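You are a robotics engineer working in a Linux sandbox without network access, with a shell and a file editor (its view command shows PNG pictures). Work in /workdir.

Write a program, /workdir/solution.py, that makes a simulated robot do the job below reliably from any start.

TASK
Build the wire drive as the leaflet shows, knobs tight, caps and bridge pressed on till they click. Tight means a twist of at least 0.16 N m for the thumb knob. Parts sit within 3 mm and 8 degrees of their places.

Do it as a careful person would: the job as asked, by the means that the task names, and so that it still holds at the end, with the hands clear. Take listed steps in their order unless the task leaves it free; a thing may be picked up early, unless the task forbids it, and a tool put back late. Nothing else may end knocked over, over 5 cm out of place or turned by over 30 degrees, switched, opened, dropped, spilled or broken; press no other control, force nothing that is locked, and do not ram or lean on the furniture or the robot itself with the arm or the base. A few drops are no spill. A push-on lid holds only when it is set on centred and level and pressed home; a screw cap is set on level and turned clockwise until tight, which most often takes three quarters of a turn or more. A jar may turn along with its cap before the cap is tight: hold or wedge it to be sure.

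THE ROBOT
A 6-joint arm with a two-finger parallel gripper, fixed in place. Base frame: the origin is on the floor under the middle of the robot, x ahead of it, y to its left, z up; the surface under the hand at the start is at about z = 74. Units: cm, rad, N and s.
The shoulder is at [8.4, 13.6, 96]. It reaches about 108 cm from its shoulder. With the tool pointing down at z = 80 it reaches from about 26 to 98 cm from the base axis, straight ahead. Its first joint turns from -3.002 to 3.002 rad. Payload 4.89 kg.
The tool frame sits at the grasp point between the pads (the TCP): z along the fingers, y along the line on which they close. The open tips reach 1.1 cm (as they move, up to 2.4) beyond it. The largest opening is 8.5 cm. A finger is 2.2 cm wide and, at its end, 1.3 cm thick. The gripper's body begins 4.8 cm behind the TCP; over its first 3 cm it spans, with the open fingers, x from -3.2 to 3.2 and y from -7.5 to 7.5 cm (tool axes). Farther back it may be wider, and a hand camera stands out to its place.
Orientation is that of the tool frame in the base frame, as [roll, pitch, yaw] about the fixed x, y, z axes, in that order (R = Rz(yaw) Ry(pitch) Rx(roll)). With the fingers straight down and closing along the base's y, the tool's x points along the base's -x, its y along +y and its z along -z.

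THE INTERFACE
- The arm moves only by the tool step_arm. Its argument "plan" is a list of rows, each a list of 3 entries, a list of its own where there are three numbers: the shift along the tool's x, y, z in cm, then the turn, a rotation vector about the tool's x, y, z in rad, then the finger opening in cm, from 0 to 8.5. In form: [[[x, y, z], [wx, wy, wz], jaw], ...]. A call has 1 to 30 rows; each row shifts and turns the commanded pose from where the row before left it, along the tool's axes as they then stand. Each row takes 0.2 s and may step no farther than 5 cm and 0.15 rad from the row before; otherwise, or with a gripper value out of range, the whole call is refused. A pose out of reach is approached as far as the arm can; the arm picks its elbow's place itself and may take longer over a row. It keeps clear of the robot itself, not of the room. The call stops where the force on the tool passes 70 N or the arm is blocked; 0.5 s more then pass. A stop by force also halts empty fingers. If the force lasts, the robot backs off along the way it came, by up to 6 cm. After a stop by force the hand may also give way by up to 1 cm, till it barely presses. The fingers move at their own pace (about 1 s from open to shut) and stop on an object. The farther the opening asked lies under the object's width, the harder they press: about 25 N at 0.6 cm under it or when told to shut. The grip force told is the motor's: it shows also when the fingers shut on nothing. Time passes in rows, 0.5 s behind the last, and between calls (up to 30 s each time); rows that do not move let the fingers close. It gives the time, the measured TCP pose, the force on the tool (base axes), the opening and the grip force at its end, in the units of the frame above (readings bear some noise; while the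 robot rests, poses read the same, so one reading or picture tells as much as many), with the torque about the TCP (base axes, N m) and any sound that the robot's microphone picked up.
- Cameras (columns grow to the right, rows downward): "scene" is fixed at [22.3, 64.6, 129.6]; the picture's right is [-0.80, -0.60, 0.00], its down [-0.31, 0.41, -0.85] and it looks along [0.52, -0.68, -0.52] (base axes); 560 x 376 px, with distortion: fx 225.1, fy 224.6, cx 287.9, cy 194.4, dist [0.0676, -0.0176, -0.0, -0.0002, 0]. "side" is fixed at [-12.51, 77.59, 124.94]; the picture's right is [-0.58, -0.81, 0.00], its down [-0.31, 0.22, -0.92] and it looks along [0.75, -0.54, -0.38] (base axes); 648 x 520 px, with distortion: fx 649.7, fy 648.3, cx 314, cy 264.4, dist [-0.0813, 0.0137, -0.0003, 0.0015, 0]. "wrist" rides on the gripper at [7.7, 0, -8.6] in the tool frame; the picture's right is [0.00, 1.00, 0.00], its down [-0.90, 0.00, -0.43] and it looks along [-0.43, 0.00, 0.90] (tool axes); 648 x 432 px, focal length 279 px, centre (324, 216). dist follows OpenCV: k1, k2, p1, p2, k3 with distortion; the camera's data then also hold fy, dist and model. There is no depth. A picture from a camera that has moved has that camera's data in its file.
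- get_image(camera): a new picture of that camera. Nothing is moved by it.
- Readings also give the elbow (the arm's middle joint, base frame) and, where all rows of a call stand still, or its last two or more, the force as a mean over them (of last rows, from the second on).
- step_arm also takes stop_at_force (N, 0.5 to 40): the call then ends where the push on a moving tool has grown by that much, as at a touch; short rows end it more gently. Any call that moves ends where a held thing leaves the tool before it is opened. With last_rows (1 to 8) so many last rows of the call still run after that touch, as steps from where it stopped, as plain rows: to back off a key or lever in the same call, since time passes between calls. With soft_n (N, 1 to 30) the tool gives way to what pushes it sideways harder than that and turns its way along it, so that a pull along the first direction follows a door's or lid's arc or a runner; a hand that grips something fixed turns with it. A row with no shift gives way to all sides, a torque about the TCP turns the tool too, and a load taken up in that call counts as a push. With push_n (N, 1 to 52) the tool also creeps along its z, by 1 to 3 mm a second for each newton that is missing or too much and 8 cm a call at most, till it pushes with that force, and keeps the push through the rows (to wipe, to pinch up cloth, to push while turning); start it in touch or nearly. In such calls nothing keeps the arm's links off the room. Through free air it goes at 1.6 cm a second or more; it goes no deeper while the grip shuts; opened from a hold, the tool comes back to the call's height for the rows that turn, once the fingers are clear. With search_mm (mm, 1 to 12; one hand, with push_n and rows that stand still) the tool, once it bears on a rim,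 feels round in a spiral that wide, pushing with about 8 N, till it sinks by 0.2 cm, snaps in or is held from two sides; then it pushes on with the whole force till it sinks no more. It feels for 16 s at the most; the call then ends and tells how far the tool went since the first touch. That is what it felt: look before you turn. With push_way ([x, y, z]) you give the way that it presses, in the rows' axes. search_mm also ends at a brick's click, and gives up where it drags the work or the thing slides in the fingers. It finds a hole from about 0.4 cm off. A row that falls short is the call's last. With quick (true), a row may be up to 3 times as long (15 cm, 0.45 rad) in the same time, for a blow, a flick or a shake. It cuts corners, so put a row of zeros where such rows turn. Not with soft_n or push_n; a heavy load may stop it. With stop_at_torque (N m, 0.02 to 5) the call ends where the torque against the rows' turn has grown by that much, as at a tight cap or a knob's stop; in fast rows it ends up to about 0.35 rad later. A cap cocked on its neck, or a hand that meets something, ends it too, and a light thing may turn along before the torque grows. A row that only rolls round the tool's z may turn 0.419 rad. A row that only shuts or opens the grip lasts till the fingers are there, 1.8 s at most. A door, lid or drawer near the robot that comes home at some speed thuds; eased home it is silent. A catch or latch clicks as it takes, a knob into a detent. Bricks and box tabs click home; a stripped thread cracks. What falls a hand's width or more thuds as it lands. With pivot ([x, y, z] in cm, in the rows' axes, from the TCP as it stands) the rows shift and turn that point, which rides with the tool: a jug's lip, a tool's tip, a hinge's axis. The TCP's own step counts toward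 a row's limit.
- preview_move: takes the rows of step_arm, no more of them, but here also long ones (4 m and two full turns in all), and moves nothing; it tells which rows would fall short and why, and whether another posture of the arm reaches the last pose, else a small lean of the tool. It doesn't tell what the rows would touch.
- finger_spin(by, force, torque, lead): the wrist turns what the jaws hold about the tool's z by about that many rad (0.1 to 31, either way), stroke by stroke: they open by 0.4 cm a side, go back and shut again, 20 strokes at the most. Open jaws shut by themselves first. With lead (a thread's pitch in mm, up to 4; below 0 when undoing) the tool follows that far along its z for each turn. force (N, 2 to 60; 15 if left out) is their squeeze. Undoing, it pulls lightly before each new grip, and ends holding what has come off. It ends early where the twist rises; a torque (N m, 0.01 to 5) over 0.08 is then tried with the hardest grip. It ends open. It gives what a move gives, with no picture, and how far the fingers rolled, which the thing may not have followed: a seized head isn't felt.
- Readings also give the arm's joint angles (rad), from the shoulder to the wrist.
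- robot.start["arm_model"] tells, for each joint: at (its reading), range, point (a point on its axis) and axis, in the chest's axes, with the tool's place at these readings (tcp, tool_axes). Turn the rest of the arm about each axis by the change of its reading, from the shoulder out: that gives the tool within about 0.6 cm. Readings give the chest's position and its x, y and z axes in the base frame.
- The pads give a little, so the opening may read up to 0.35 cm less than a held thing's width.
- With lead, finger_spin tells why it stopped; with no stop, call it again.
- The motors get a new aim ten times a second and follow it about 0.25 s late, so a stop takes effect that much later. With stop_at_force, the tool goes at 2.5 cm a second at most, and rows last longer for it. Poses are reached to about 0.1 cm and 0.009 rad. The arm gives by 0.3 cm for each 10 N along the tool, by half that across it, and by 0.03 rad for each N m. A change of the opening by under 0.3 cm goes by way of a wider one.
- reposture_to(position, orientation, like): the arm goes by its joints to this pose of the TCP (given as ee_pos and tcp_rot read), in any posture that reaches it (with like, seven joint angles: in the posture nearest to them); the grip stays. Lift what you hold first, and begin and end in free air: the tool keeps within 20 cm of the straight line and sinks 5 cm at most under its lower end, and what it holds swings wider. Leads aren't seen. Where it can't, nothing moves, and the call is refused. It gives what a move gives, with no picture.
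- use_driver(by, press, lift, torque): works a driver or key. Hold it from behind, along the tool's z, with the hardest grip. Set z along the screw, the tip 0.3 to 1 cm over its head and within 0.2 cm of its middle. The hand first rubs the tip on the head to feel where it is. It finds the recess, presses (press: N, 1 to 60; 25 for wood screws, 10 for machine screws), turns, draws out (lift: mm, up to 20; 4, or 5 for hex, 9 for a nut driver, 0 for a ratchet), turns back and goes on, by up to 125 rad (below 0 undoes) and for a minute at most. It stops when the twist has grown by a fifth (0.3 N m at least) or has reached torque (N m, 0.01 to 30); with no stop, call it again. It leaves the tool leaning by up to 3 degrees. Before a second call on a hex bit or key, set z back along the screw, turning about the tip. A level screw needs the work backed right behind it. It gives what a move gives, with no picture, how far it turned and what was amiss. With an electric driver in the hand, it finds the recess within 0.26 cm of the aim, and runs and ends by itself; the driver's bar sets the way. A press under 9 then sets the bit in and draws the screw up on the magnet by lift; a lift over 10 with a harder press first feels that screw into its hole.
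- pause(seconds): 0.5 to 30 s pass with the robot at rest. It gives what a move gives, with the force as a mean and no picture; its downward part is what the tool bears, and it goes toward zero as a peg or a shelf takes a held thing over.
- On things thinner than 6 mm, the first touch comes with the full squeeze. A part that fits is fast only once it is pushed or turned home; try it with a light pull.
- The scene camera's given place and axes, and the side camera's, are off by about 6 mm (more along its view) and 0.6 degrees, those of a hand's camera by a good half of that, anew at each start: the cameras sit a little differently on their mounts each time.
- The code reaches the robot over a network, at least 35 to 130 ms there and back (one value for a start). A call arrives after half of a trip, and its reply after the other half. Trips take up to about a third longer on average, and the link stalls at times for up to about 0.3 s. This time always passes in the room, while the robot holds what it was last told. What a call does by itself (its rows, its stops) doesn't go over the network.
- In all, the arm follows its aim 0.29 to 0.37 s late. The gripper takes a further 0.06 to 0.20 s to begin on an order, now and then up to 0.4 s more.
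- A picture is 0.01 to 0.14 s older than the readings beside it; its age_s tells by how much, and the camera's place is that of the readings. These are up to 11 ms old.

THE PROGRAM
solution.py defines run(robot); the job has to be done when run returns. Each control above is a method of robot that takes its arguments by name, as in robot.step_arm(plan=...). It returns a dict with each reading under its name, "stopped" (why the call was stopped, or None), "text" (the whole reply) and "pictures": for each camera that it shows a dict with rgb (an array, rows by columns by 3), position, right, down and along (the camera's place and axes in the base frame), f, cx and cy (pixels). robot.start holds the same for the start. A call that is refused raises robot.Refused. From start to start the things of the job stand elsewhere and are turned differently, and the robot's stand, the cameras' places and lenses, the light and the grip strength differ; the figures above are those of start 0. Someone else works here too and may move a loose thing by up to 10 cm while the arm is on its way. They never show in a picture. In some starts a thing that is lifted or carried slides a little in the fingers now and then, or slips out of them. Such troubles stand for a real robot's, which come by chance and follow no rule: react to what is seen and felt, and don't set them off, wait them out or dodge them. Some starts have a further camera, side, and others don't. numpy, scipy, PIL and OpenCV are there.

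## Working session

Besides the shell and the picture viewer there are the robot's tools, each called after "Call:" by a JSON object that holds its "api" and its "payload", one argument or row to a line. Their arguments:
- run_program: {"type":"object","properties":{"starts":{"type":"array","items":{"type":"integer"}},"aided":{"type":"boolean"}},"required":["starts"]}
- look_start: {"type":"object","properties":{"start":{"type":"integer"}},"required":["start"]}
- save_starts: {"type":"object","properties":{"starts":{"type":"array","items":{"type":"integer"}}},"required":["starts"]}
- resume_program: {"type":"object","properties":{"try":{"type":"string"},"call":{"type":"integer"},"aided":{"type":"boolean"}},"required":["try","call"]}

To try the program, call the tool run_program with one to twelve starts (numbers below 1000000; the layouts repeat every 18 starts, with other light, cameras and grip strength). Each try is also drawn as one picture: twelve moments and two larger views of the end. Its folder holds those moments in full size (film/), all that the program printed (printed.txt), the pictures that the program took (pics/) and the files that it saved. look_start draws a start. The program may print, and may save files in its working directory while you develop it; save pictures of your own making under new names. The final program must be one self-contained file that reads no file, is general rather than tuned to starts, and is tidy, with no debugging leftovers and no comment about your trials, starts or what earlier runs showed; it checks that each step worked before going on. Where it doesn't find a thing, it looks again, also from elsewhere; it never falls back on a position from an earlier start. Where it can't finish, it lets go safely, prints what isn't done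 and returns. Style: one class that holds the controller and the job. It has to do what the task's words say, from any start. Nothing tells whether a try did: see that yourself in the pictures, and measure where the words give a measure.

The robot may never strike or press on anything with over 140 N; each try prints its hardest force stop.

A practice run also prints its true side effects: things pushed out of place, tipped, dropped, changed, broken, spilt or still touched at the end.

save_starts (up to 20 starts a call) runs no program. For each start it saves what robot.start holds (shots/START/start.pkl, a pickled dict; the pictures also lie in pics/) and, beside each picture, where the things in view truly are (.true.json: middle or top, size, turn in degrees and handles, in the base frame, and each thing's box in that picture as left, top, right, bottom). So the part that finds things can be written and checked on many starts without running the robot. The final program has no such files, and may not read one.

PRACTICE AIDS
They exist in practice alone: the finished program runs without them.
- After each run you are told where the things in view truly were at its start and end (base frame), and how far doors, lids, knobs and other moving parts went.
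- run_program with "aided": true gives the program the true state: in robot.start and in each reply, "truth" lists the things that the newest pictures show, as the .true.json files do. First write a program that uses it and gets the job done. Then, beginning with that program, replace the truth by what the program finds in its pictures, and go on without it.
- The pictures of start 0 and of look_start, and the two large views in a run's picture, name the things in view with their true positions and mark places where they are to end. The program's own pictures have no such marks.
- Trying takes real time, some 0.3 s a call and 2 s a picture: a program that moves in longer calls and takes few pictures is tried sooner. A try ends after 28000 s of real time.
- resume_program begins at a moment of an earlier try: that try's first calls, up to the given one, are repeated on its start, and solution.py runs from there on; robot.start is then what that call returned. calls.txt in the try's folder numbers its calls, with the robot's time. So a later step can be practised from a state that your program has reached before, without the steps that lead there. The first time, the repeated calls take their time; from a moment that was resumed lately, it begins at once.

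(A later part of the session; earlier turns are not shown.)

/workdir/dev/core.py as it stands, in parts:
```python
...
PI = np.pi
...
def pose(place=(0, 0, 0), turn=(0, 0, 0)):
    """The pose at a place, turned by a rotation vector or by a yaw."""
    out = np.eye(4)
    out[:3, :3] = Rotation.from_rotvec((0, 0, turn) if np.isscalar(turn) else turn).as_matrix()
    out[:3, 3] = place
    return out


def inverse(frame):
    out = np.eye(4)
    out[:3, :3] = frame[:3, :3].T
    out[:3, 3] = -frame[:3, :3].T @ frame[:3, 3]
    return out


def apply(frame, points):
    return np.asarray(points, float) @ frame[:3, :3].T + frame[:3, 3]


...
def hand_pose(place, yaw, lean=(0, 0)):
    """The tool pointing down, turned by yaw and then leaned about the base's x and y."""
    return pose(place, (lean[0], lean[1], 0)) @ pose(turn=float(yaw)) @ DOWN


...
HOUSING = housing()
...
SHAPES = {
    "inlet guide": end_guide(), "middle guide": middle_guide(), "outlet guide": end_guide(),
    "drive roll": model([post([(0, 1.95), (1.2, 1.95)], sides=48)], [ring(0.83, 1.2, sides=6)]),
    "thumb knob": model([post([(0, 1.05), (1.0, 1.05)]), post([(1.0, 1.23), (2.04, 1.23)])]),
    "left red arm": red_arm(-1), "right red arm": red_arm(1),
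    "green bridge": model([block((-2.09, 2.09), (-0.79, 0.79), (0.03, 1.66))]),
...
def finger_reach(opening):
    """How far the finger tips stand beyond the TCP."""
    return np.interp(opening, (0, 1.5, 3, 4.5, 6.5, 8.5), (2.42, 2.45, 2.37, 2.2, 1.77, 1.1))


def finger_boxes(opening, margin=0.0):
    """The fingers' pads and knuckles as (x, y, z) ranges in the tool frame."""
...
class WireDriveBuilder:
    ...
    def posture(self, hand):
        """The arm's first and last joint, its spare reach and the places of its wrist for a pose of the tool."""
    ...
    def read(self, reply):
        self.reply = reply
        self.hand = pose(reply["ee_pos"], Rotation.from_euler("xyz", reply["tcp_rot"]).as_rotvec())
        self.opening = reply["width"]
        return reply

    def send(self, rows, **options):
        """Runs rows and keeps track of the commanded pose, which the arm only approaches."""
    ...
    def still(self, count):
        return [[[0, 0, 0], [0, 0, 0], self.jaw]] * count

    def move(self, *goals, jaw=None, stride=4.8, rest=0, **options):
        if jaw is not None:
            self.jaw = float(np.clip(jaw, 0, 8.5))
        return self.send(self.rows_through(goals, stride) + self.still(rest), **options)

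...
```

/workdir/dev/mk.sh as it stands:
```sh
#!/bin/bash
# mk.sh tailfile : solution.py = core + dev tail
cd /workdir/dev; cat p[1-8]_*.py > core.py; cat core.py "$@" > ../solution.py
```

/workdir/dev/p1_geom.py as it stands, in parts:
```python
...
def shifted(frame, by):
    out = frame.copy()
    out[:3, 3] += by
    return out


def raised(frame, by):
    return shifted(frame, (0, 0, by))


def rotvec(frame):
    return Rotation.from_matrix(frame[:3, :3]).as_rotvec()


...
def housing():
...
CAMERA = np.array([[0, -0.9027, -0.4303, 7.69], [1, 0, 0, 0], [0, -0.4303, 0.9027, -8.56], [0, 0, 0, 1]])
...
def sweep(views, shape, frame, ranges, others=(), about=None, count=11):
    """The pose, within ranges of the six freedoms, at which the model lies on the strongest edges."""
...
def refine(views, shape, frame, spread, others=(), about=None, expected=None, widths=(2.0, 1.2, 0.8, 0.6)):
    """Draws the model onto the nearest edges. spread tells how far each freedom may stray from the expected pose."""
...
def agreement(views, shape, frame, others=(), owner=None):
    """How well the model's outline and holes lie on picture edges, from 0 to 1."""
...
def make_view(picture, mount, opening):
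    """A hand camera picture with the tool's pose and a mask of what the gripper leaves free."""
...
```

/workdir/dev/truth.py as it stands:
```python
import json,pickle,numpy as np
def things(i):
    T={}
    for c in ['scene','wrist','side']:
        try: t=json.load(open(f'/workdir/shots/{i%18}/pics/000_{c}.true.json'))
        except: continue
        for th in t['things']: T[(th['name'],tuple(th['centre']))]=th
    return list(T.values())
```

View /workdir/start0/pics/000_side.png

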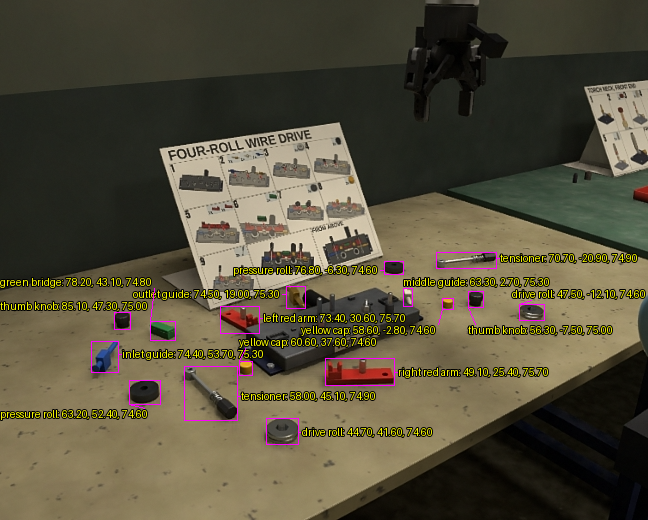

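```bash
cd /workdir; ls runs/002_start0 runs/002_start0/pics runs/005_start18 | head -60; cat shots/0/pics/000_scene.true.json | head -c 2500; echo; cat dev/t1.py; cat dev/cal0.py
```

```text
runs/002_start0:
calls.txt
film
film.png
log.pkl
pics
printed.txt
solution.py

runs/002_start0/pics:
000_scene.json
000_scene.png
000_side.json
000_side.png
000_wrist.json
000_wrist.png
002_wrist.json
002_wrist.png
004_wrist.json
004_wrist.png
007_wrist.json
007_wrist.png
009_wrist.json
009_wrist.png
011_wrist.json
011_wrist.png
013_wrist.json
013_wrist.png
016_wrist.json
016_wrist.png
018_wrist.json
018_wrist.png
020_wrist.json
020_wrist.png
022_wrist.json
022_wrist.png

runs/005_start18:
calls.txt
film
film.png
log.pkl
log_cal.npy
mv.pkl
pics
printed.txt
solution.py
{"time_s": 0.0, "things": [{"name": "inlet guide", "centre": [74.4, 53.7, 75.3], "size": [8.2, 1.2, 2.6], "yaw": -41.0, "tilt": 0, "foot_top_z": [74.0, 76.6], "box": [154, 276, 167, 304]}, {"name": "middle guide", "centre": [63.3, 2.7, 75.3], "size": [6.4, 1.2, 2.6], "yaw": -35.0, "tilt": 0, "foot_top_z": [74.0, 76.6], "box": [299, 210, 305, 220]}, {"name": "outlet guide", "centre": [74.5, 19.0, 75.3], "size": [8.2, 1.2, 2.6], "yaw": 164.0, "tilt": 0, "foot_top_z": [74.0, 76.6], "box": [248, 217, 260, 230]}, {"name": "drive roll", "centre": [44.7, 41.6, 74.6], "size": [3.9, 4.0, 1.2], "yaw": -28.0, "tilt": 0, "foot_top_z": [74.0, 75.2], "box": [267, 312, 283, 331]}, {"name": "left red arm", "centre": [73.4, 30.6, 75.7], "size": [9.6, 2.8, 3.4], "yaw": 8.0, "tilt": 0, "foot_top_z": [74.0, 77.4], "box": [219, 237, 245, 251]}, {"name": "pressure roll", "centre": [63.2, 52.4, 74.6], "size": [4.0, 3.8, 1.2], "yaw": -133.0, "tilt": 0, "foot_top_z": [74.0, 75.2], "box": [181, 302, 200, 321]}, {"name": "tensioner", "centre":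 [58.0, 45.1, 74.9], "size": [1.8, 13.2, 1.8], "yaw": 90.0, "tilt": 0, "foot_top_z": [74.0, 75.8], "box": [210, 284, 248, 319]}, {"name": "drive roll", "centre": [47.5, -12.1, 74.6], "size": [3.9, 4.0, 1.2], "yaw": 169.0, "tilt": 0, "foot_top_z": [74.0, 75.2], "box": [350, 210, 359, 218]}, {"name": "right red arm", "centre": [49.1, 25.4, 75.7], "size": [9.6, 2.8, 3.4], "yaw": 57.0, "tilt": 0, "foot_top_z": [74.0, 77.4], "box": [282, 261, 314, 279]}, {"name": "pressure roll", "centre": [76.8, -6.3, 74.6], "size": [4.0, 3.8, 1.2], "yaw": 83.0, "tilt": 0, "foot_top_z": [74.0, 75.2], "box": [286, 194, 294, 201]}, {"name": "tensioner", "centre": [70.7, -20.9, 74.9], "size": [1.8, 13.2, 1.8], "yaw": 161.0, "tilt": 0, "foot_top_z": [74.0, 75.8], "box": [306, 183, 329, 194]}, {"name": "thumb knob", "centre": [85.1, 47.3, 75.0], "size": [2.5, 2.5, 2.1], "yaw": -97.0, "tilt": 0, "foot_top_z": [74.0, 76.1], "box": [161, 253, 171, 263]}, {"name": "yellow cap", "centre": [60.6, 37.6, 74.6], "size": [1.9, 1.9, 1.3], "yaw": -60.0, "tilt": 0, "foot_top_z": [74.0, 75.3], "box": [239, 273, 246, 281]}, {"name": "thumb knob", "centre": [56.3, -7.5, 75.0], "size": [2.5, 2.5, 2.1], "yaw": 23.0, "tilt": 0, "foot_top_z": [74.0, 76.1], "box": [327, 207, 333, 214]}, {"name": "yellow cap", "centre": [58.6, -2.8, 74.6], "size": [1.9, 1.9, 1.3], "yaw": -95.0, "tilt": 0, "foot_top_z": [74.0, 75.3], "box": [317, 212, 321, 218]}, {"name": "green bridge", "centre": [78.2, 43.1
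from dbg import *
import p1_geom as G, truth
L=pickle.load(open('/workdir/runs/005_start18/log.pkl','rb'))+pickle.load(open('/workdir/runs/004_start18/log.pkl','rb'))[11:]
mount=G.pose([0.1125,0.1355,0.04],[-0.0027,-0.005,-0.0021])
W=[G.make_view(l['pic'],mount,l.get('width',8.5)) for l in L]
for w in W: w.centre+=0.5
import sys,pickle,numpy as np,cv2,time
sys.path.insert(0,'/workdir/dev')
from scipy.spatial.transform import Rotation as Rot
from scipy.optimize import least_squares
def axes(pic):
    A=np.array([pic['right'],pic['down'],pic['along']]).T
    U,_,Vt=np.linalg.svd(A); return U@Vt
def cam(pic,x):
    A=axes(pic); return pic['position']+A@x[:3], A@Rot.from_rotvec(x[3:6]).as_matrix()
def proj(pic,x,P,f=None):
    c,A=cam(pic,x); q=(P-c)@A
    return np.array([pic['cx'],pic['cy']])+(f or pic['f'])*q[...,:2]/q[...,2:]
def back(pic,x,uv,z,f=None):
    c,A=cam(pic,x); d=np.concatenate([(uv-[pic['cx'],pic['cy']])/(f or pic['f']),np.ones(uv.shape[:-1]+(1,))],-1)@A.T
    return c+d*((z-c[2])/d[...,2:])
def tablemask(rgb):
    f=cv2.GaussianBlur(rgb.astype(np.float32),(0,0),1.5)+1
    ch=np.stack([np.log(f[...,0]/f[...,1]),np.log(f[...,2]/f[...,1])],-1)
    med=np.median(ch[:240].reshape(-1,2),0); L=np.median(f[:240,:,1])
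    m=(np.abs(ch[...,0]-med[0])<0.12)&(np.abs(ch[...,1]-med[1])<0.16)&(f[...,1]>0.3*L)
    m=cv2.morphologyEx(m.astype(np.uint8),cv2.MORPH_CLOSE,np.ones((5,5),np.uint8))
    return m
RES=0.07
def ortho(pic,x,z):
    gx=np.arange(30,100,RES);gy=np.arange(-40,75,RES)
    P=np.stack(list(np.meshgrid(gx,gy))+[np.full((len(gy),len(gx)),z)],-1)
    c,A=cam(pic,x); q=(P-c)@A
    uv=(np.array([pic['cx'],pic['cy']])+pic['f']*q[...,:2]/np.maximum(q[...,2:],1e-3)).astype(np.float32)
    g=np.log(cv2.cvtColor(pic['rgb'],cv2.COLOR_RGB2GRAY).astype(np.float32)+5)
    im=cv2.remap(g,uv[...,0],uv[...,1],cv2.INTER_CUBIC)
    tm=tablemask(pic['rgb']); tm[255:]=0
    m=cv2.remap(tm,uv[...,0],uv[...,1],cv2.INTER_NEAREST)*(np.linalg.norm(q,axis=-1)<45)*(P[...,0]<80)
    im=cv2.GaussianBlur(im,(0,0),1.5)-cv2.GaussianBlur(im,(0,0),6)
    return im,cv2.erode(m.astype(np.uint8),np.ones((27,27),np.uint8))
if __name__=='__main__':
    L=pickle.load(open(sys.argv[1],'rb'))
    pics=[l['pic'] for l in L]
    x=np.zeros(6);z=74.
    for it in range(2):
        O=[ortho(p,x,z) for p in pics]
        M=[]
        S=14 if it==0 else 5
        for i in range(len(pics)):
            im,m=O[i]
            pts=cv2.goodFeaturesToTrack(im,150,0.02,15,mask=m,blockSize=9)
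            if pts is None: continue
            for j in range(i+1,len(pics)):
                for u,v in pts[:,0].astype(int):
                    if not O[j][1][v,u] or min(u,v)<30 or u>im.shape[1]-30 or v>im.shape[0]-30: continue
                    r=cv2.matchTemplate(O[j][0][v-10-S:v+11+S,u-10-S:u+11+S],im[v-10:v+11,u-10:u+11],cv2.TM_CCOEFF_NORMED)
                    _,s,_,(a,b)=cv2.minMaxLoc(r)
                    if s<0.9 or min(a,b)<1 or max(a,b)>2*S-1: continue
                    da=(r[b,a-1]-r[b,a+1])/(2*(r[b,a-1]+r[b,a+1]-2*s)); db=(r[b-1,a]-r[b+1,a])/(2*(r[b-1,a]+r[b+1,a]-2*s))
                    P=np.array([30+u*RES,-40+v*RES,z]);Q=P+[(a+da-S)*RES,(b+db-S)*RES,0]
                    M.append((i,j,*proj(pics[i],x,P),*proj(pics[j],x,Q)))
        M=np.array(M); I=M[:,0].astype(int);J=M[:,1].astype(int)
        def res(p,per=None):
            a=np.zeros((len(M),3));b=a.copy()
            for k in range(len(pics)):
                xk=p[:6] if per is None else p[:6]+per[k]
                a[I==k]=back(pics[k],xk,M[I==k,2:4],p[6],278.7+p[7]); b[J==k]=back(pics[k],xk,M[J==k,4:6],p[6],278.7+p[7])
            return (a-b)[:,:2].ravel()
        s=least_squares(lambda p:res(np.r_[p,0]),np.r_[x,z],loss='soft_l1',f_scale=0.02)
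        x=s.x[:6];z=s.x[6]
        print(len(M),s.x.round(4),np.median(np.abs(s.fun)),np.percentile(np.abs(s.fun),90))
        s2=least_squares(res,np.r_[x,z,0],loss='soft_l1',f_scale=0.02)
        print(' with f',s2.x.round(4),np.median(np.abs(s2.fun)))
    r=s.fun.reshape(-1,2)
    for k in range(len(pics)):
        e=np.r_[r[I==k],-r[J==k]]
        if len(e): print(k,L[k]['tag'],len(e),np.median(e,0).round(3),e.std(0).round(3))
    np.save(sys.argv[1][:-4]+'_cal.npy',s.x)
```

```bash
cd /workdir; python3 -c "
import cv2,numpy as np
ims=[cv2.imread(f'runs/002_start0/pics/{n:03d}_wrist.png') for n in (2,4,7,9,11,13,16,18,20,22)]
ims=[cv2.resize(i,(324,216)) for i in ims]+[np.zeros((216,324,3),np.uint8)]*2
cv2.imwrite('a.png',np.vstack([np.hstack(ims[i:i+4]) for i in (0,4,8)]))"; cat runs/002_start0/printed.txt | head -30; cat runs/002_start0/calls.txt | head -5
```

```text
/workdir/runs/002_start0 ['.link', 'solution.py', 'printed.txt', 'pics'] ['Refused', 'start']
go [ 62  12 105] -> [ 61.99  12.07 105.03] err [-0.01  0.07  0.03] [-0.0011  0.005  -0.0028] None t 2.2 [0.7, -0.4, 0.8] []
time: 2.2
ee_pos: [61.99, 12.07, 105.03]
tcp_rot: [-3.14, 0.845, 3.14]
ft_force: [0.7, -0.4, 0.8]
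wrist_torque: [-0.01, 0.03, 0.01]
width: 8.53
grip_force: 0.0
joint angles: [-0.033, 0.012, 0.0, 2.246, 3.101, 1.55, -0.021]
elbow: [6.53, 0.6, 138.38]
joints allow a turn about the tool's z of: [2.967, -2.967]
chest position: [0.01, 0.01, 95.98]
chest axes: [[1.0, 0.0, 0.0], [0.0, 1.0, 0.0], [0.0, 0.0, 1.0]]
{'stopped': None, 'text': 'taken', 'taken': '', 'truth': [{'name': 'inlet guide', 'centre': [74.4, 53.7, 75.3], 'size': [8.2, 1.2, 2.6], 'yaw': -41.0, 'tilt': 0, 'foot_top_z': [74.0, 76.6]}, {'name': 'middle guide', 'centre': [63.3, 2.7, 75.3], 'size': [6.4, 1.2, 2.6], 'yaw': -35.0, 'tilt': 0, 'foot_top_z': [74.0, 76.6]}, {'name': 'outlet guide', 'centre': [74.5, 19.0, 75.3], 'size': [8.2, 1.2, 2.6], 'yaw': 164.0, 'tilt': 0, 'foot_top_z': [74.0, 76.6]}, {'name': 'drive roll', 'centre': [44.7, 41.6, 74.6], 'size': [3.9, 4.0, 1.2], 'yaw': -28.0, 'tilt': 0, 'foot_top_z': [74.0, 75.2]}, {'name': 'left red arm', 'centre': [73.4, 30.6, 75.7], 'size': [9.6, 2.8, 3.4], 'yaw': 8.0, 'tilt': 0, 'foot_top_z': [74.0, 77.4]}, {'name': 'pressure roll', 'centre': [63.2, 52.4, 74.6], 'size': [4.0, 3.8, 1.2], 'yaw': -133.0, 'tilt': 0, 'foot_top_z': [74.0, 75.2]}, {'name': 'tensioner', 'centre': [58.0, 45.1, 74.9], 'size': [1.8, 13.2, 1.8], 'yaw': 90.0, 'tilt': 0, 'foot_top_z': [74.0, 75.8]}, {'name': 'drive roll', 'centre': [47.5, -12.1, 74.6], 'size': [3.9, 4.0, 1.2], 'yaw': 169.0, 'tilt': 0, 'foot_top_z': [74.0, 75.2]}, {'name': 'right red arm', 'centre': [49.1, 25.4, 75.7], 'size': [9.6, 2.8, 3.4], 'yaw': 57.0, 'tilt': 0, 'foot_top_z': [74.0, 77.4]}, {'name': 'pressure roll', 'centre': [76.8, -6.3, 74.6], 'size': [4.0, 3.8, 1.2], 'yaw': 83.0, 'tilt': 0, 'foot_top_z': [74.0, 75.2]}, {'name': 'tensioner', 'centre': [70.7, -20.9, 74.9], 'size': [1.8, 13.2, 1.8], 'yaw': 161.0, 'tilt':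 0, 'foot_top_z': [74.0, 75.8]}, {'name': 'thumb knob', 'centre': [85.1, 47.3, 75.0], 'size': [2.5, 2.5, 2.1], 'yaw': -97.0, 'tilt': 0, 'foot_top_z': [74.0, 76.1]}, {'name': 'yellow cap', 'centre': [60.6, 37.6, 74.6], 'size': [1.9, 1.9, 1.3], 'yaw': -60.0, 'tilt': 0, 'foot_top_z': [74.0, 75.3]}, {'name': 'thumb knob', 'centre': [56.3, -7.5, 75.0], 'size': [2.5, 2.5, 2.1], 'yaw': 23.0, 'tilt': 0, 'foot_top_z': [74.0, 76.1]}, {'name': 'yellow cap', 'centre': [58.6, -2.8, 74.6], 'size': [1.9, 1.9, 1.3], 'yaw': -95.0, 'tilt': 0, 'foot_top_z': [74.0, 75.3]}, {'name': 'green bridge', 'centre': [78.2, 43.1, 74.8], 'size': [4.2, 1.6, 1.7], 'yaw': -159.0, 'tilt': 0, 'foot_top_z': [74.0, 75.7]}]}
go [ 85.99  -2.   105.68] -> [ 85.93  -2.11 105.67] err [-0.06 -0.11 -0.01] [-0.0024  0.002  -0.0021] None t 4.5 [0.3, 0.0, 0.5] []
go [ 85.99  12.   105.68] -> [ 86.04  12.13 105.84] err [0.05 0.13 0.16] [ 0.0024 -0.009   0.0043] None t 6.1 [0.0, 0.8, 0.7] []
go [ 85.99  26.   105.68] -> [ 85.91  25.92 105.63] err [-0.08 -0.08 -0.05] [-0.0024  0.002  -0.0063] None t 7.8 [0.2, -0.3, -0.1] []
go [81.94 26.   97.67] -> [82.   25.9  97.61] err [ 0.06 -0.1  -0.06] [-0.001  -0.002   0.0044] None t 9.0 [1.1, 0.2, 0.0] []
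go [81.94 12.   97.67] -> [81.98 12.29 97.59] err [ 0.04  0.29 -0.08] [0.0004 0.     0.006 ] None t 10.7 [-0.5, 0.8, 0.3] []
go [81.94 -2.   97.67] -> [81.64 -2.05 97.72] err [-0.3  -0.05  0.05] [0.005  0.002  0.0001] None t 12.3 [-0.8, 0.3, -0.7] []
go [77.89 -2.   89.66] -> [77.92 -2.19 89.73] err [ 0.03 -0.19  0.07] [-0.0043 -0.003  -0.0014] None t 13.6 [0.0, 0.3, -0.1] []
go [77.89 12.   89.66] -> [78.13 12.03 89.39] err [ 0.24  0.03 -0.27] [ 0.0024  0.004  -0.0029] None t 15.2 [-0.1, -0.9, -0.6] []
go [77.89 26.   89.66] -> [77.9  26.08 89.91] err [0.01 0.08 0.25] [ 0.0024  0.004  -0.0029] None t 16.9 [0.6, -0.4, 0.4] []
1 2.2 s step_arm
2 2.3 s get_image
3 4.5 s step_arm
4 4.5 s get_image
5 6.1 s step_arm
```

View /workdir/a.png

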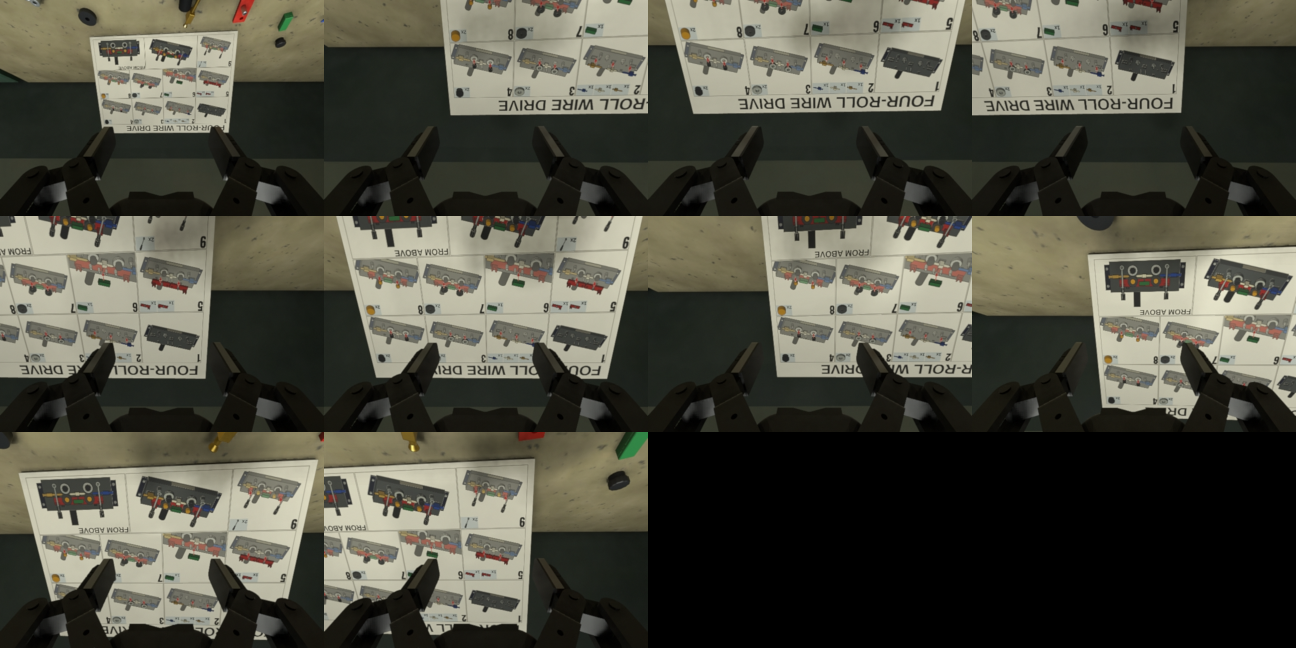

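```bash
cd /workdir/dev; cat > t5.py <<'EOF'
from dbg import *
import core as G
from core import *
S=[("inlet guide",(-11.26,0,0),0,(0,0),1.0,1.2),("middle guide",(0,0,0),0,(0,0),1.0,1.2),("outlet guide",(11.26,0,0),PI,(0,0),1.0,1.2),
("drive roll",(-4.5,-2.11,.98),0,(0,0),.25,3.9),("drive roll",(4.5,-2.11,.98),0,(0,0),.25,3.9),
("thumb knob",(-4.5,-2.11,2.18),0,(0,0),.9,2.46),("thumb knob",(4.5,-2.11,2.18),0,(0,0),.9,2.46),
("left red arm",(-1.3,2.72,0),0,(-3.2,-.72),1.3,.94),("right red arm",(1.3,2.72,0),0,(3.2,-.72),1.3,.94),
("green bridge",(0,2.72,1.0),0,(0,0),.4,1.6),
("pressure roll",(-4.5,2,.98),0,(0,0),.25,4),("pressure roll",(4.5,2,.98),0,(0,0),.25,4),
("yellow cap",(-4.5,2,2.18),0,(0,0),.3,1.88),("yellow cap",(4.5,2,2.18),0,(0,0),.3,1.88),
("tensioner",(-8.6,-3.28,1.7),PI/2,(0,0),.4,1.6),("tensioner",(8.6,-3.28,1.7),PI/2,(0,0),.4,1.6)]
def clear(hand,op,pts):
    B=np.array(finger_boxes(op)); q=apply(inverse(hand),pts)[:,None]
    d=np.maximum(B[None,:,:,0]-q,q-B[None,:,:,1]); return (np.linalg.norm(d.clip(0),axis=2)+d.max(2).clip(None,0)).min()
pts=HOUSING.points
for n,p,yaw,g,tip,w in S:
    F=pose(p,float(yaw))
    if p[0]>=0:
      for w_ in ([w] if n!='green bridge' else [w,4.2]):
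        print(n,w_)
        for lift in (0,0.3,0.6,0.9):
            c=[clear(F@hand_pose((*g,tip+lift+finger_reach(w_)),np.radians(a)),w_+0.5,pts) for a in range(-90,90,10)]
            print('  ',lift,' '.join('%5.2f'%x for x in c))
            if max(c)>0.4: break
    pts=np.vstack([pts,apply(F,SHAPES[n].points)])
print('       ',' '.join('%5d'%a for a in range(-90,90,10)))
EOF
cat p[1-8]_*.py > core.py; python3 t5.py
python3 - <<'EOF'
import sys; sys.path.insert(0,'/workdir/dev')
import truth,numpy as np
for i in range(18):
    T=truth.things(i)
    print(i,len(T),[(t['name'],round(np.hypot(t['centre'][0]-6,t['centre'][1])),round((t['yaw']+(90 if t['name']=='tensioner' else 0)-np.degrees(np.arctan2(t['centre'][1],t['centre'][0]-6))+180)%360-180)) for t in T if np.hypot(t['centre'][0]-6,t['centre'][1])>88])
EOF
```

```text
middle guide 1.2
   0  0.58  0.58  0.58  0.58  0.36  0.38  0.47  0.46  0.37  0.37  0.37  0.46  0.47  0.38  0.36  0.58  0.58  0.58
outlet guide 1.2
   0  0.58  0.58  0.58  0.58  0.58  0.58  0.58  0.58  0.58  0.58  0.58  0.58  0.58  0.58  0.58  0.58  0.58  0.58
drive roll 3.9
   0  0.00  0.12 -0.24 -0.40 -0.51 -0.51 -0.39 -0.37 -0.15  0.20 -0.21 -0.36 -0.39 -0.51 -0.50 -0.40 -0.25  0.00
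   0.3  0.09  0.12 -0.21 -0.32 -0.29 -0.28 -0.33 -0.28 -0.14  0.20 -0.15 -0.29 -0.33 -0.31 -0.32 -0.33 -0.20  0.09
   0.6  0.36  0.20 -0.06 -0.11 -0.11 -0.11 -0.11 -0.07  0.10  0.25  0.10 -0.08 -0.11 -0.11 -0.11 -0.11 -0.06  0.20
   0.9  0.36  0.39  0.20  0.19  0.19  0.19  0.19  0.19  0.35  0.49  0.33  0.19  0.19  0.19  0.19  0.19  0.20  0.39
thumb knob 2.46
   0  0.93  0.93  0.93  0.93  0.93  0.93  0.93  0.93  0.93  0.93  0.93  0.93  0.93  0.93  0.93  0.93  0.93  0.93
right red arm 0.94
   0  0.63  0.47  0.27  0.12  0.17  0.21  0.07  0.01  0.08  0.14  0.08  0.01  0.07  0.21  0.21  0.15  0.28  0.48
green bridge 1.6
   0 -0.64 -0.62 -0.52 -0.37 -0.32 -0.16 -0.17 -0.26 -0.28 -0.23 -0.28 -0.26 -0.17 -0.16 -0.32 -0.37 -0.52 -0.62
   0.3 -0.64 -0.62 -0.52 -0.37 -0.32 -0.16 -0.17 -0.26 -0.28 -0.23 -0.28 -0.26 -0.17 -0.16 -0.32 -0.37 -0.52 -0.62
   0.6 -0.59 -0.59 -0.52 -0.37 -0.32 -0.16 -0.17 -0.26 -0.28 -0.23 -0.28 -0.26 -0.17 -0.16 -0.32 -0.37 -0.52 -0.59
   0.9 -0.44 -0.44 -0.40 -0.37 -0.32 -0.16 -0.07 -0.07 -0.07 -0.07 -0.07 -0.07 -0.07 -0.16 -0.32 -0.37 -0.40 -0.44
green bridge 4.2
   0  0.38  0.44  0.23 -0.12 -0.27 -0.35 -0.37 -0.57 -0.54 -0.33 -0.54 -0.57 -0.37 -0.35 -0.27 -0.12  0.23  0.44
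pressure roll 4
   0 -0.64 -0.40 -0.34 -0.44 -0.51 -0.51 -0.59 -0.56 -0.59 -0.64 -0.59 -0.56 -0.59 -0.51 -0.51 -0.62 -0.60 -0.64
   0.3 -0.64 -0.40 -0.32 -0.36 -0.36 -0.36 -0.39 -0.39 -0.59 -0.64 -0.59 -0.39 -0.39 -0.34 -0.41 -0.62 -0.60 -0.64
   0.6 -0.57 -0.40 -0.32 -0.18 -0.11 -0.29 -0.29 -0.39 -0.59 -0.64 -0.59 -0.39 -0.29 -0.29 -0.41 -0.57 -0.60 -0.64
   0.9 -0.42 -0.32 -0.32 -0.18 -0.03  0.01 -0.08 -0.39 -0.59 -0.64 -0.59 -0.39 -0.08 -0.22 -0.37 -0.35 -0.51 -0.52
yellow cap 1.88
   0  0.05  0.05  0.05  0.19  0.33  0.33  0.33  0.28  0.33  0.33  0.33  0.28  0.33  0.20  0.05  0.05  0.05  0.05
   0.3  0.35  0.35  0.26  0.24  0.47  0.63  0.43  0.28  0.33  0.39  0.33  0.28  0.43  0.35  0.26  0.23  0.35  0.35
tensioner 1.6
   0  0.53  0.53  0.51  0.31  0.15  0.15  0.15  0.15  0.15  0.15  0.15  0.20  0.34  0.53  0.53  0.53  0.53  0.53
          -90   -80   -70   -60   -50   -40   -30   -20   -10     0    10    20    30    40    50    60    70    80
0 16 [('thumb knob', 92, -128)]
1 15 []
2 16 [('drive roll', 96, -151), ('tensioner', 98, -12), ('thumb knob', 96, -22)]
3 16 [('inlet guide', 96, -128), ('middle guide', 90, 168), ('right red arm', 94, 31), ('green bridge', 99, 161)]
4 16 []
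5 15 [('left red arm', 99, 101), ('pressure roll', 93, 51), ('thumb knob', 99, -116)]
6 16 []
7 16 [('inlet guide', 96, 21), ('drive roll', 93, 151), ('tensioner', 90, 40)]
8 16 [('tensioner', 95, 113)]
9 16 [('left red arm', 95, -1)]
10 16 [('left red arm', 95, 47)]
11 16 [('thumb knob', 98, 43)]
12 16 [('inlet guide', 91, 60), ('pressure roll', 105, -28), ('yellow cap', 98, 82), ('green bridge', 89, -102)]
13 16 [('tensioner', 95, 138), ('thumb knob', 94, -51)]
14 16 [('green bridge', 94, 35)]
15 16 [('left red arm', 92, 80), ('yellow cap', 95, -66), ('green bridge', 99, 59)]
16 16 [('thumb knob', 91, 72), ('green bridge', 92, 104)]
17 16 [('left red arm', 91, -2), ('tensioner', 95, -16), ('pressure roll', 89, -166), ('yellow cap', 99, 129)]
```

```bash
cd /workdir/dev; cat > tail_x1.py <<'EOF'

import pickle
LOG=open('log.txt','w')
def log(*a):
    print(*a,file=LOG,flush=True)
np.set_printoptions(suppress=True, linewidth=200, precision=2)
S=[("inlet guide",(-11.26,0,0),0,(0,0),0,1.0,1.2,1,0),("middle guide",(0,0,0),0,(0,0),0,1.0,1.2,2,0),("outlet guide",(11.26,0,0),PI,(0,0),0,1.0,1.2,1,0),
("drive roll",(-4.5,-2.11,.98),PI/6,(0,0),-PI/6,.3,3.9,6,0),("drive roll",(4.5,-2.11,.98),PI/6,(0,0),-PI/6,.3,3.9,6,0),
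("thumb knob",(-4.5,-2.11,2.18),0,(0,0),0,.9,2.46,12,0),("thumb knob",(4.5,-2.11,2.18),0,(0,0),0,.9,2.46,12,0),
("left red arm",(-1.3,2.72,0),0,(-3.2,-.72),PI/2,1.3,.94,1,0),("right red arm",(1.3,2.72,0),0,(3.2,-.72),PI/2,1.3,.94,1,0),
("green bridge",(0,2.72,1.0),0,(0,0),PI/2,.4,4.2,2,0),
("pressure roll",(-4.5,2,.98),0,(0,0),0.75,.4,4,12,1.05),("pressure roll",(4.5,2,.98),0,(0,0),-.75,.4,4,12,1.05),
("yellow cap",(-4.5,2,2.18),0,(0,0),0.7,.4,1.88,12,0),("yellow cap",(4.5,2,2.18),0,(0,0),-.7,.4,1.88,12,0),
("tensioner",(-8.6,-3.28,1.7),PI/2,(0,0),0,.4,1.6,1,0),("tensioner",(8.6,-3.28,1.7),PI/2,(0,0),0,.4,1.6,1,0)]
def start_pose(t,z=73.96):
    s=SHAPES[t['name']]; yaw=np.radians(t['yaw'])+(np.pi/2 if t['name']=='tensioner' else 0)+(np.pi if t['name']=='outlet guide' else 0)
    c=(s.corners.min(0)+s.corners.max(0))/2
    return pose([*t['centre'][:2],z],float(yaw))@pose([-c[0],-c[1],0])
class X(WireDriveBuilder):
    def say(self,tag,ref=None):
        r=self.reply
        d=(inverse(self.housing)@self.hand@self.held)[:3,3]-ref if ref is not None else self.hand[:3,3]
        log('  ',tag,'t',r['time'],d,'F',r['ft_force'],'T',r['wrist_torque'],'w',r['width'],'g',r['grip_force'],r['stopped'] or '',[l for l in r['text'].split('\n') if l.split(':')[0] not in ('time','ee_pos','tcp_rot','ft_force','wrist_torque','width','grip_force','joint angles','elbow','chest position','chest axes') and not l.startswith('joints allow')])
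    def servo(self,goal,tol=0.03,tries=4):
        for k in range(tries):
            if np.linalg.norm((goal-self.hand)[:3,3])<tol and np.linalg.norm(rotvec(goal@inverse(self.hand)))<0.006: break
            self.move(goal)
        log('   servo',k,(self.hand-goal)[:3,3])
    def picture(self):
        r=self.robot.get_image(camera='wrist'); self.truth=r.get('truth')
        return make_view(r['pictures']['wrist'],self.mount,self.opening)
    def high(self,h): return raised(h,max(0,87.5-h[2,3]))
    def do(self,k,T):
        name,p,yaw,g,gy,tip,w,sym,drop=S[k]; shape=SHAPES[name]; seat=self.housing@pose(p,float(yaw))
        t=min((t for t in T if t['name']==name),key=lambda t:np.hypot(*t['centre'][:2])); T.remove(t)
        F=start_pose(t); log(k,name)
        best=None
        for flip in (0,PI):
            Gp=hand_pose((*g,tip+finger_reach(w)),gy+flip)
            for i in range(sym):
                R=pose(turn=2*PI*i/sym)
                a,b=self.posture(F@R@Gp),self.posture(seat@Gp)
                c=max(abs(a.roll),abs(b.roll))+0.2*abs(a.roll)
                if best is None or c<best[0]: best=(c,Gp,R)
        _,Gp,R=best; F=F@R
        self.move(self.high(self.hand),self.high(F@Gp),raised(F@Gp,5),jaw=w+1.4,rest=1)
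        v=self.picture()
        F=sweep([v],shape,F,[0.3,0.3,0,0,0,0.52 if 'drive' in name else 0.03 if sym<12 else 0])
        F=refine([v],shape,F,[1,1,0,0,0,0.1 if sym<12 else 0]); log('   seen',F[:3,3],agreement([v],shape,F))
        self.move(raised(F@Gp,2.5)); self.move(F@Gp,stop_at_force=8); self.servo(F@Gp,0.05); self.say('down')
        self.move(jaw=max(0,w-1.0),rest=1); self.say('grip')
        self.held=inverse(self.hand)@F; self.held[1,3]=inverse(Gp)[1,3]
        self.move(self.high(self.hand),rest=1); self.say('lift')
        for tag in ('lifted','over'):
            v=self.picture(); H=v.told@inverse(CAMERA); F0=self.hand@self.held
            F1=refine([v],shape,F0,[0.2,0.05,0.05,0.01,0.05,0.05 if sym<12 else 0],about=shifted(self.hand,(0,0,-1.8)))
            D=inverse(self.hand)@F1
            log('   ',tag,(D-self.held)[:3,3],rotvec(D@inverse(self.held)).round(3),agreement([v],shape,F1).round(2),(H-self.hand)[:3,3],[(t['centre'],t['yaw'],t['tilt']) for t in self.truth if t['name']==name and t['centre'][2]>78],apply(F1,(shape.corners.min(0)+shape.corners.max(0))/2))
            self.held=D
            goal=seat@inverse(self.held)
            top={'guide':0.42,'e roll':1.98,'knob':.78,'arm':2.97,'bridge':1.97,'sure roll':2.2,'cap':1.0,'oner':1.9}
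            top=[z for n,z in top.items() if name.endswith(n)][-1]
            if tag=='lifted': self.move(self.high(goal),raised(goal,top+1.2),rest=1)
        self.move(raised(goal,top+0.3)); self.servo(raised(goal,top+0.3)); self.say('hover',p)
        self.move(raised(goal,drop-0.3*(drop==0)),stop_at_force=4,stride=0.2); self.say('lower',p)
        if 'knob' in name:
            self.send(self.still(5),push_n=5); self.say('push',p)
            for i in range(3):
                self.read(self.robot.finger_spin(by=12,force=15,torque=0.22,lead=1)); self.say('spin',p); self.aim=self.hand.copy()
                if 'twist' in self.reply['text']: break
        elif not drop:
            for f in ((8,15,25,35) if name[-3:] in('cap','dge') else (6,)):
                self.send(self.still(5),push_n=f); self.say('push %d'%f,p)
        self.move(jaw=w+0.5,rest=1); self.say('open',p)
        self.move(raised(self.hand,5),rest=1); self.picture()
        for t in self.truth:
            if t['name']==name and t['centre'][2]>77: log('   end',apply(inverse(self.housing),t['centre']),t['yaw'],t['tilt'],np.array(t['foot_top_z'])-76.96)
def run(robot):
    b=X(robot); b.mount=pose([0.1125,0.1355,0.04],[-0.0027,-0.005,-0.0021]); b.housing=pose((61.78,20.0,76.96),-PI/2)
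    T=list(robot.start['truth'])
    for k in range(6): b.do(k,T)
EOF
./mk.sh tail_x1.py; grep -n "centre=" p1_geom.py; grep -n "centre" t1.py
```

```text
363:                  centre=np.array([picture["cx"], picture["cy"]]) - 0.5, opening=opening)
6:for w in W: w.centre+=0.5
```

```bash
cd /workdir/dev; python3 - <<'EOF'
s=open('tail_x1.py').read()
s=s.replace("        return make_view(r['pictures']['wrist'],self.mount,self.opening)","        v=make_view(r['pictures']['wrist'],self.mount,self.opening); v.centre+=0.5; return v")
open('tail_x1.py','w').write(s)
EOF
./mk.sh tail_x1.py
```

```text
(no output)
```

Call:
{"api": "run_program", "payload": {
  "starts": [18],
  "aided": true
}}

```text
start 18: the program ran to its end; ended at 326 s after 136 calls; force stops 2, the hardest at 78 N; side effects: none; picture: runs/007_start18/film.png
truly, at the start (base frame, cm): inlet guide middle [74.4, 53.7, 75.3], turned -41.0 degrees; middle guide middle [63.3, 2.7, 75.3], turned -35.0 degrees; outlet guide middle [74.5, 19.0, 75.3], turned 164.0 degrees; drive roll middle [44.7, 41.6, 74.6], turned -28.0 degrees; left red arm middle [73.4, 30.6, 75.7], turned 8.0 degrees; pressure roll middle [63.2, 52.4, 74.6], turned -133.0 degrees; tensioner middle [58.0, 45.1, 74.9], turned 90.0 degrees; drive roll middle [47.5, -12.1, 74.6], turned 169.0 degrees; right red arm middle [49.1, 25.4, 75.7], turned 57.0 degrees; pressure roll middle [76.8, -6.3, 74.6], turned 83.0 degrees; tensioner middle [70.7, -20.9, 74.9], turned 161.0 degrees; thumb knob middle [85.1, 47.3, 75.0], turned -97.0 degrees; yellow cap middle [60.6, 37.6, 74.6], turned -60.0 degrees; thumb knob middle [56.3, -7.5, 75.0], turned 23.0 degrees; yellow cap middle [58.6, -2.8, 74.6], turned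 -95.0 degrees; green bridge middle [78.2, 43.1, 74.8], turned -159.0 degrees
truly, at the end (base frame, cm): inlet guide middle [61.7, 29.9, 78.3], turned -90.0 degrees; middle guide middle [61.7, 20.0, 78.3], turned 90.0 degrees; outlet guide middle [75.5, 19.4, 75.3], turned -177.0 degrees; drive roll middle [59.7, 15.5, 79.5], turned -6.0 degrees; left red arm middle [73.4, 30.6, 75.7], turned 8.0 degrees; pressure roll middle [63.2, 52.4, 74.6], turned -133.0 degrees; tensioner middle [58.0, 45.1, 74.9], turned 90.0 degrees; drive roll middle [59.6, 24.5, 78.6], turned -90.0 degrees; right red arm middle [49.1, 25.4, 75.7], turned 57.0 degrees; pressure roll middle [76.8, -6.3, 74.6], turned 83.0 degrees; tensioner middle [70.7, -20.9, 74.9], turned 161.0 degrees; thumb knob middle [85.1, 47.3, 75.0], turned -97.0 degrees; yellow cap middle [60.6, 37.6, 74.6], turned -60.0 degrees; thumb knob middle [59.7, 24.5, 80.3], turned -109.0 degrees; yellow cap middle [58.6, -2.8, 74.6], turned -95.0 degrees; green bridge middle [78.2, 43.1, 74.8], turned -159.0 degrees
```

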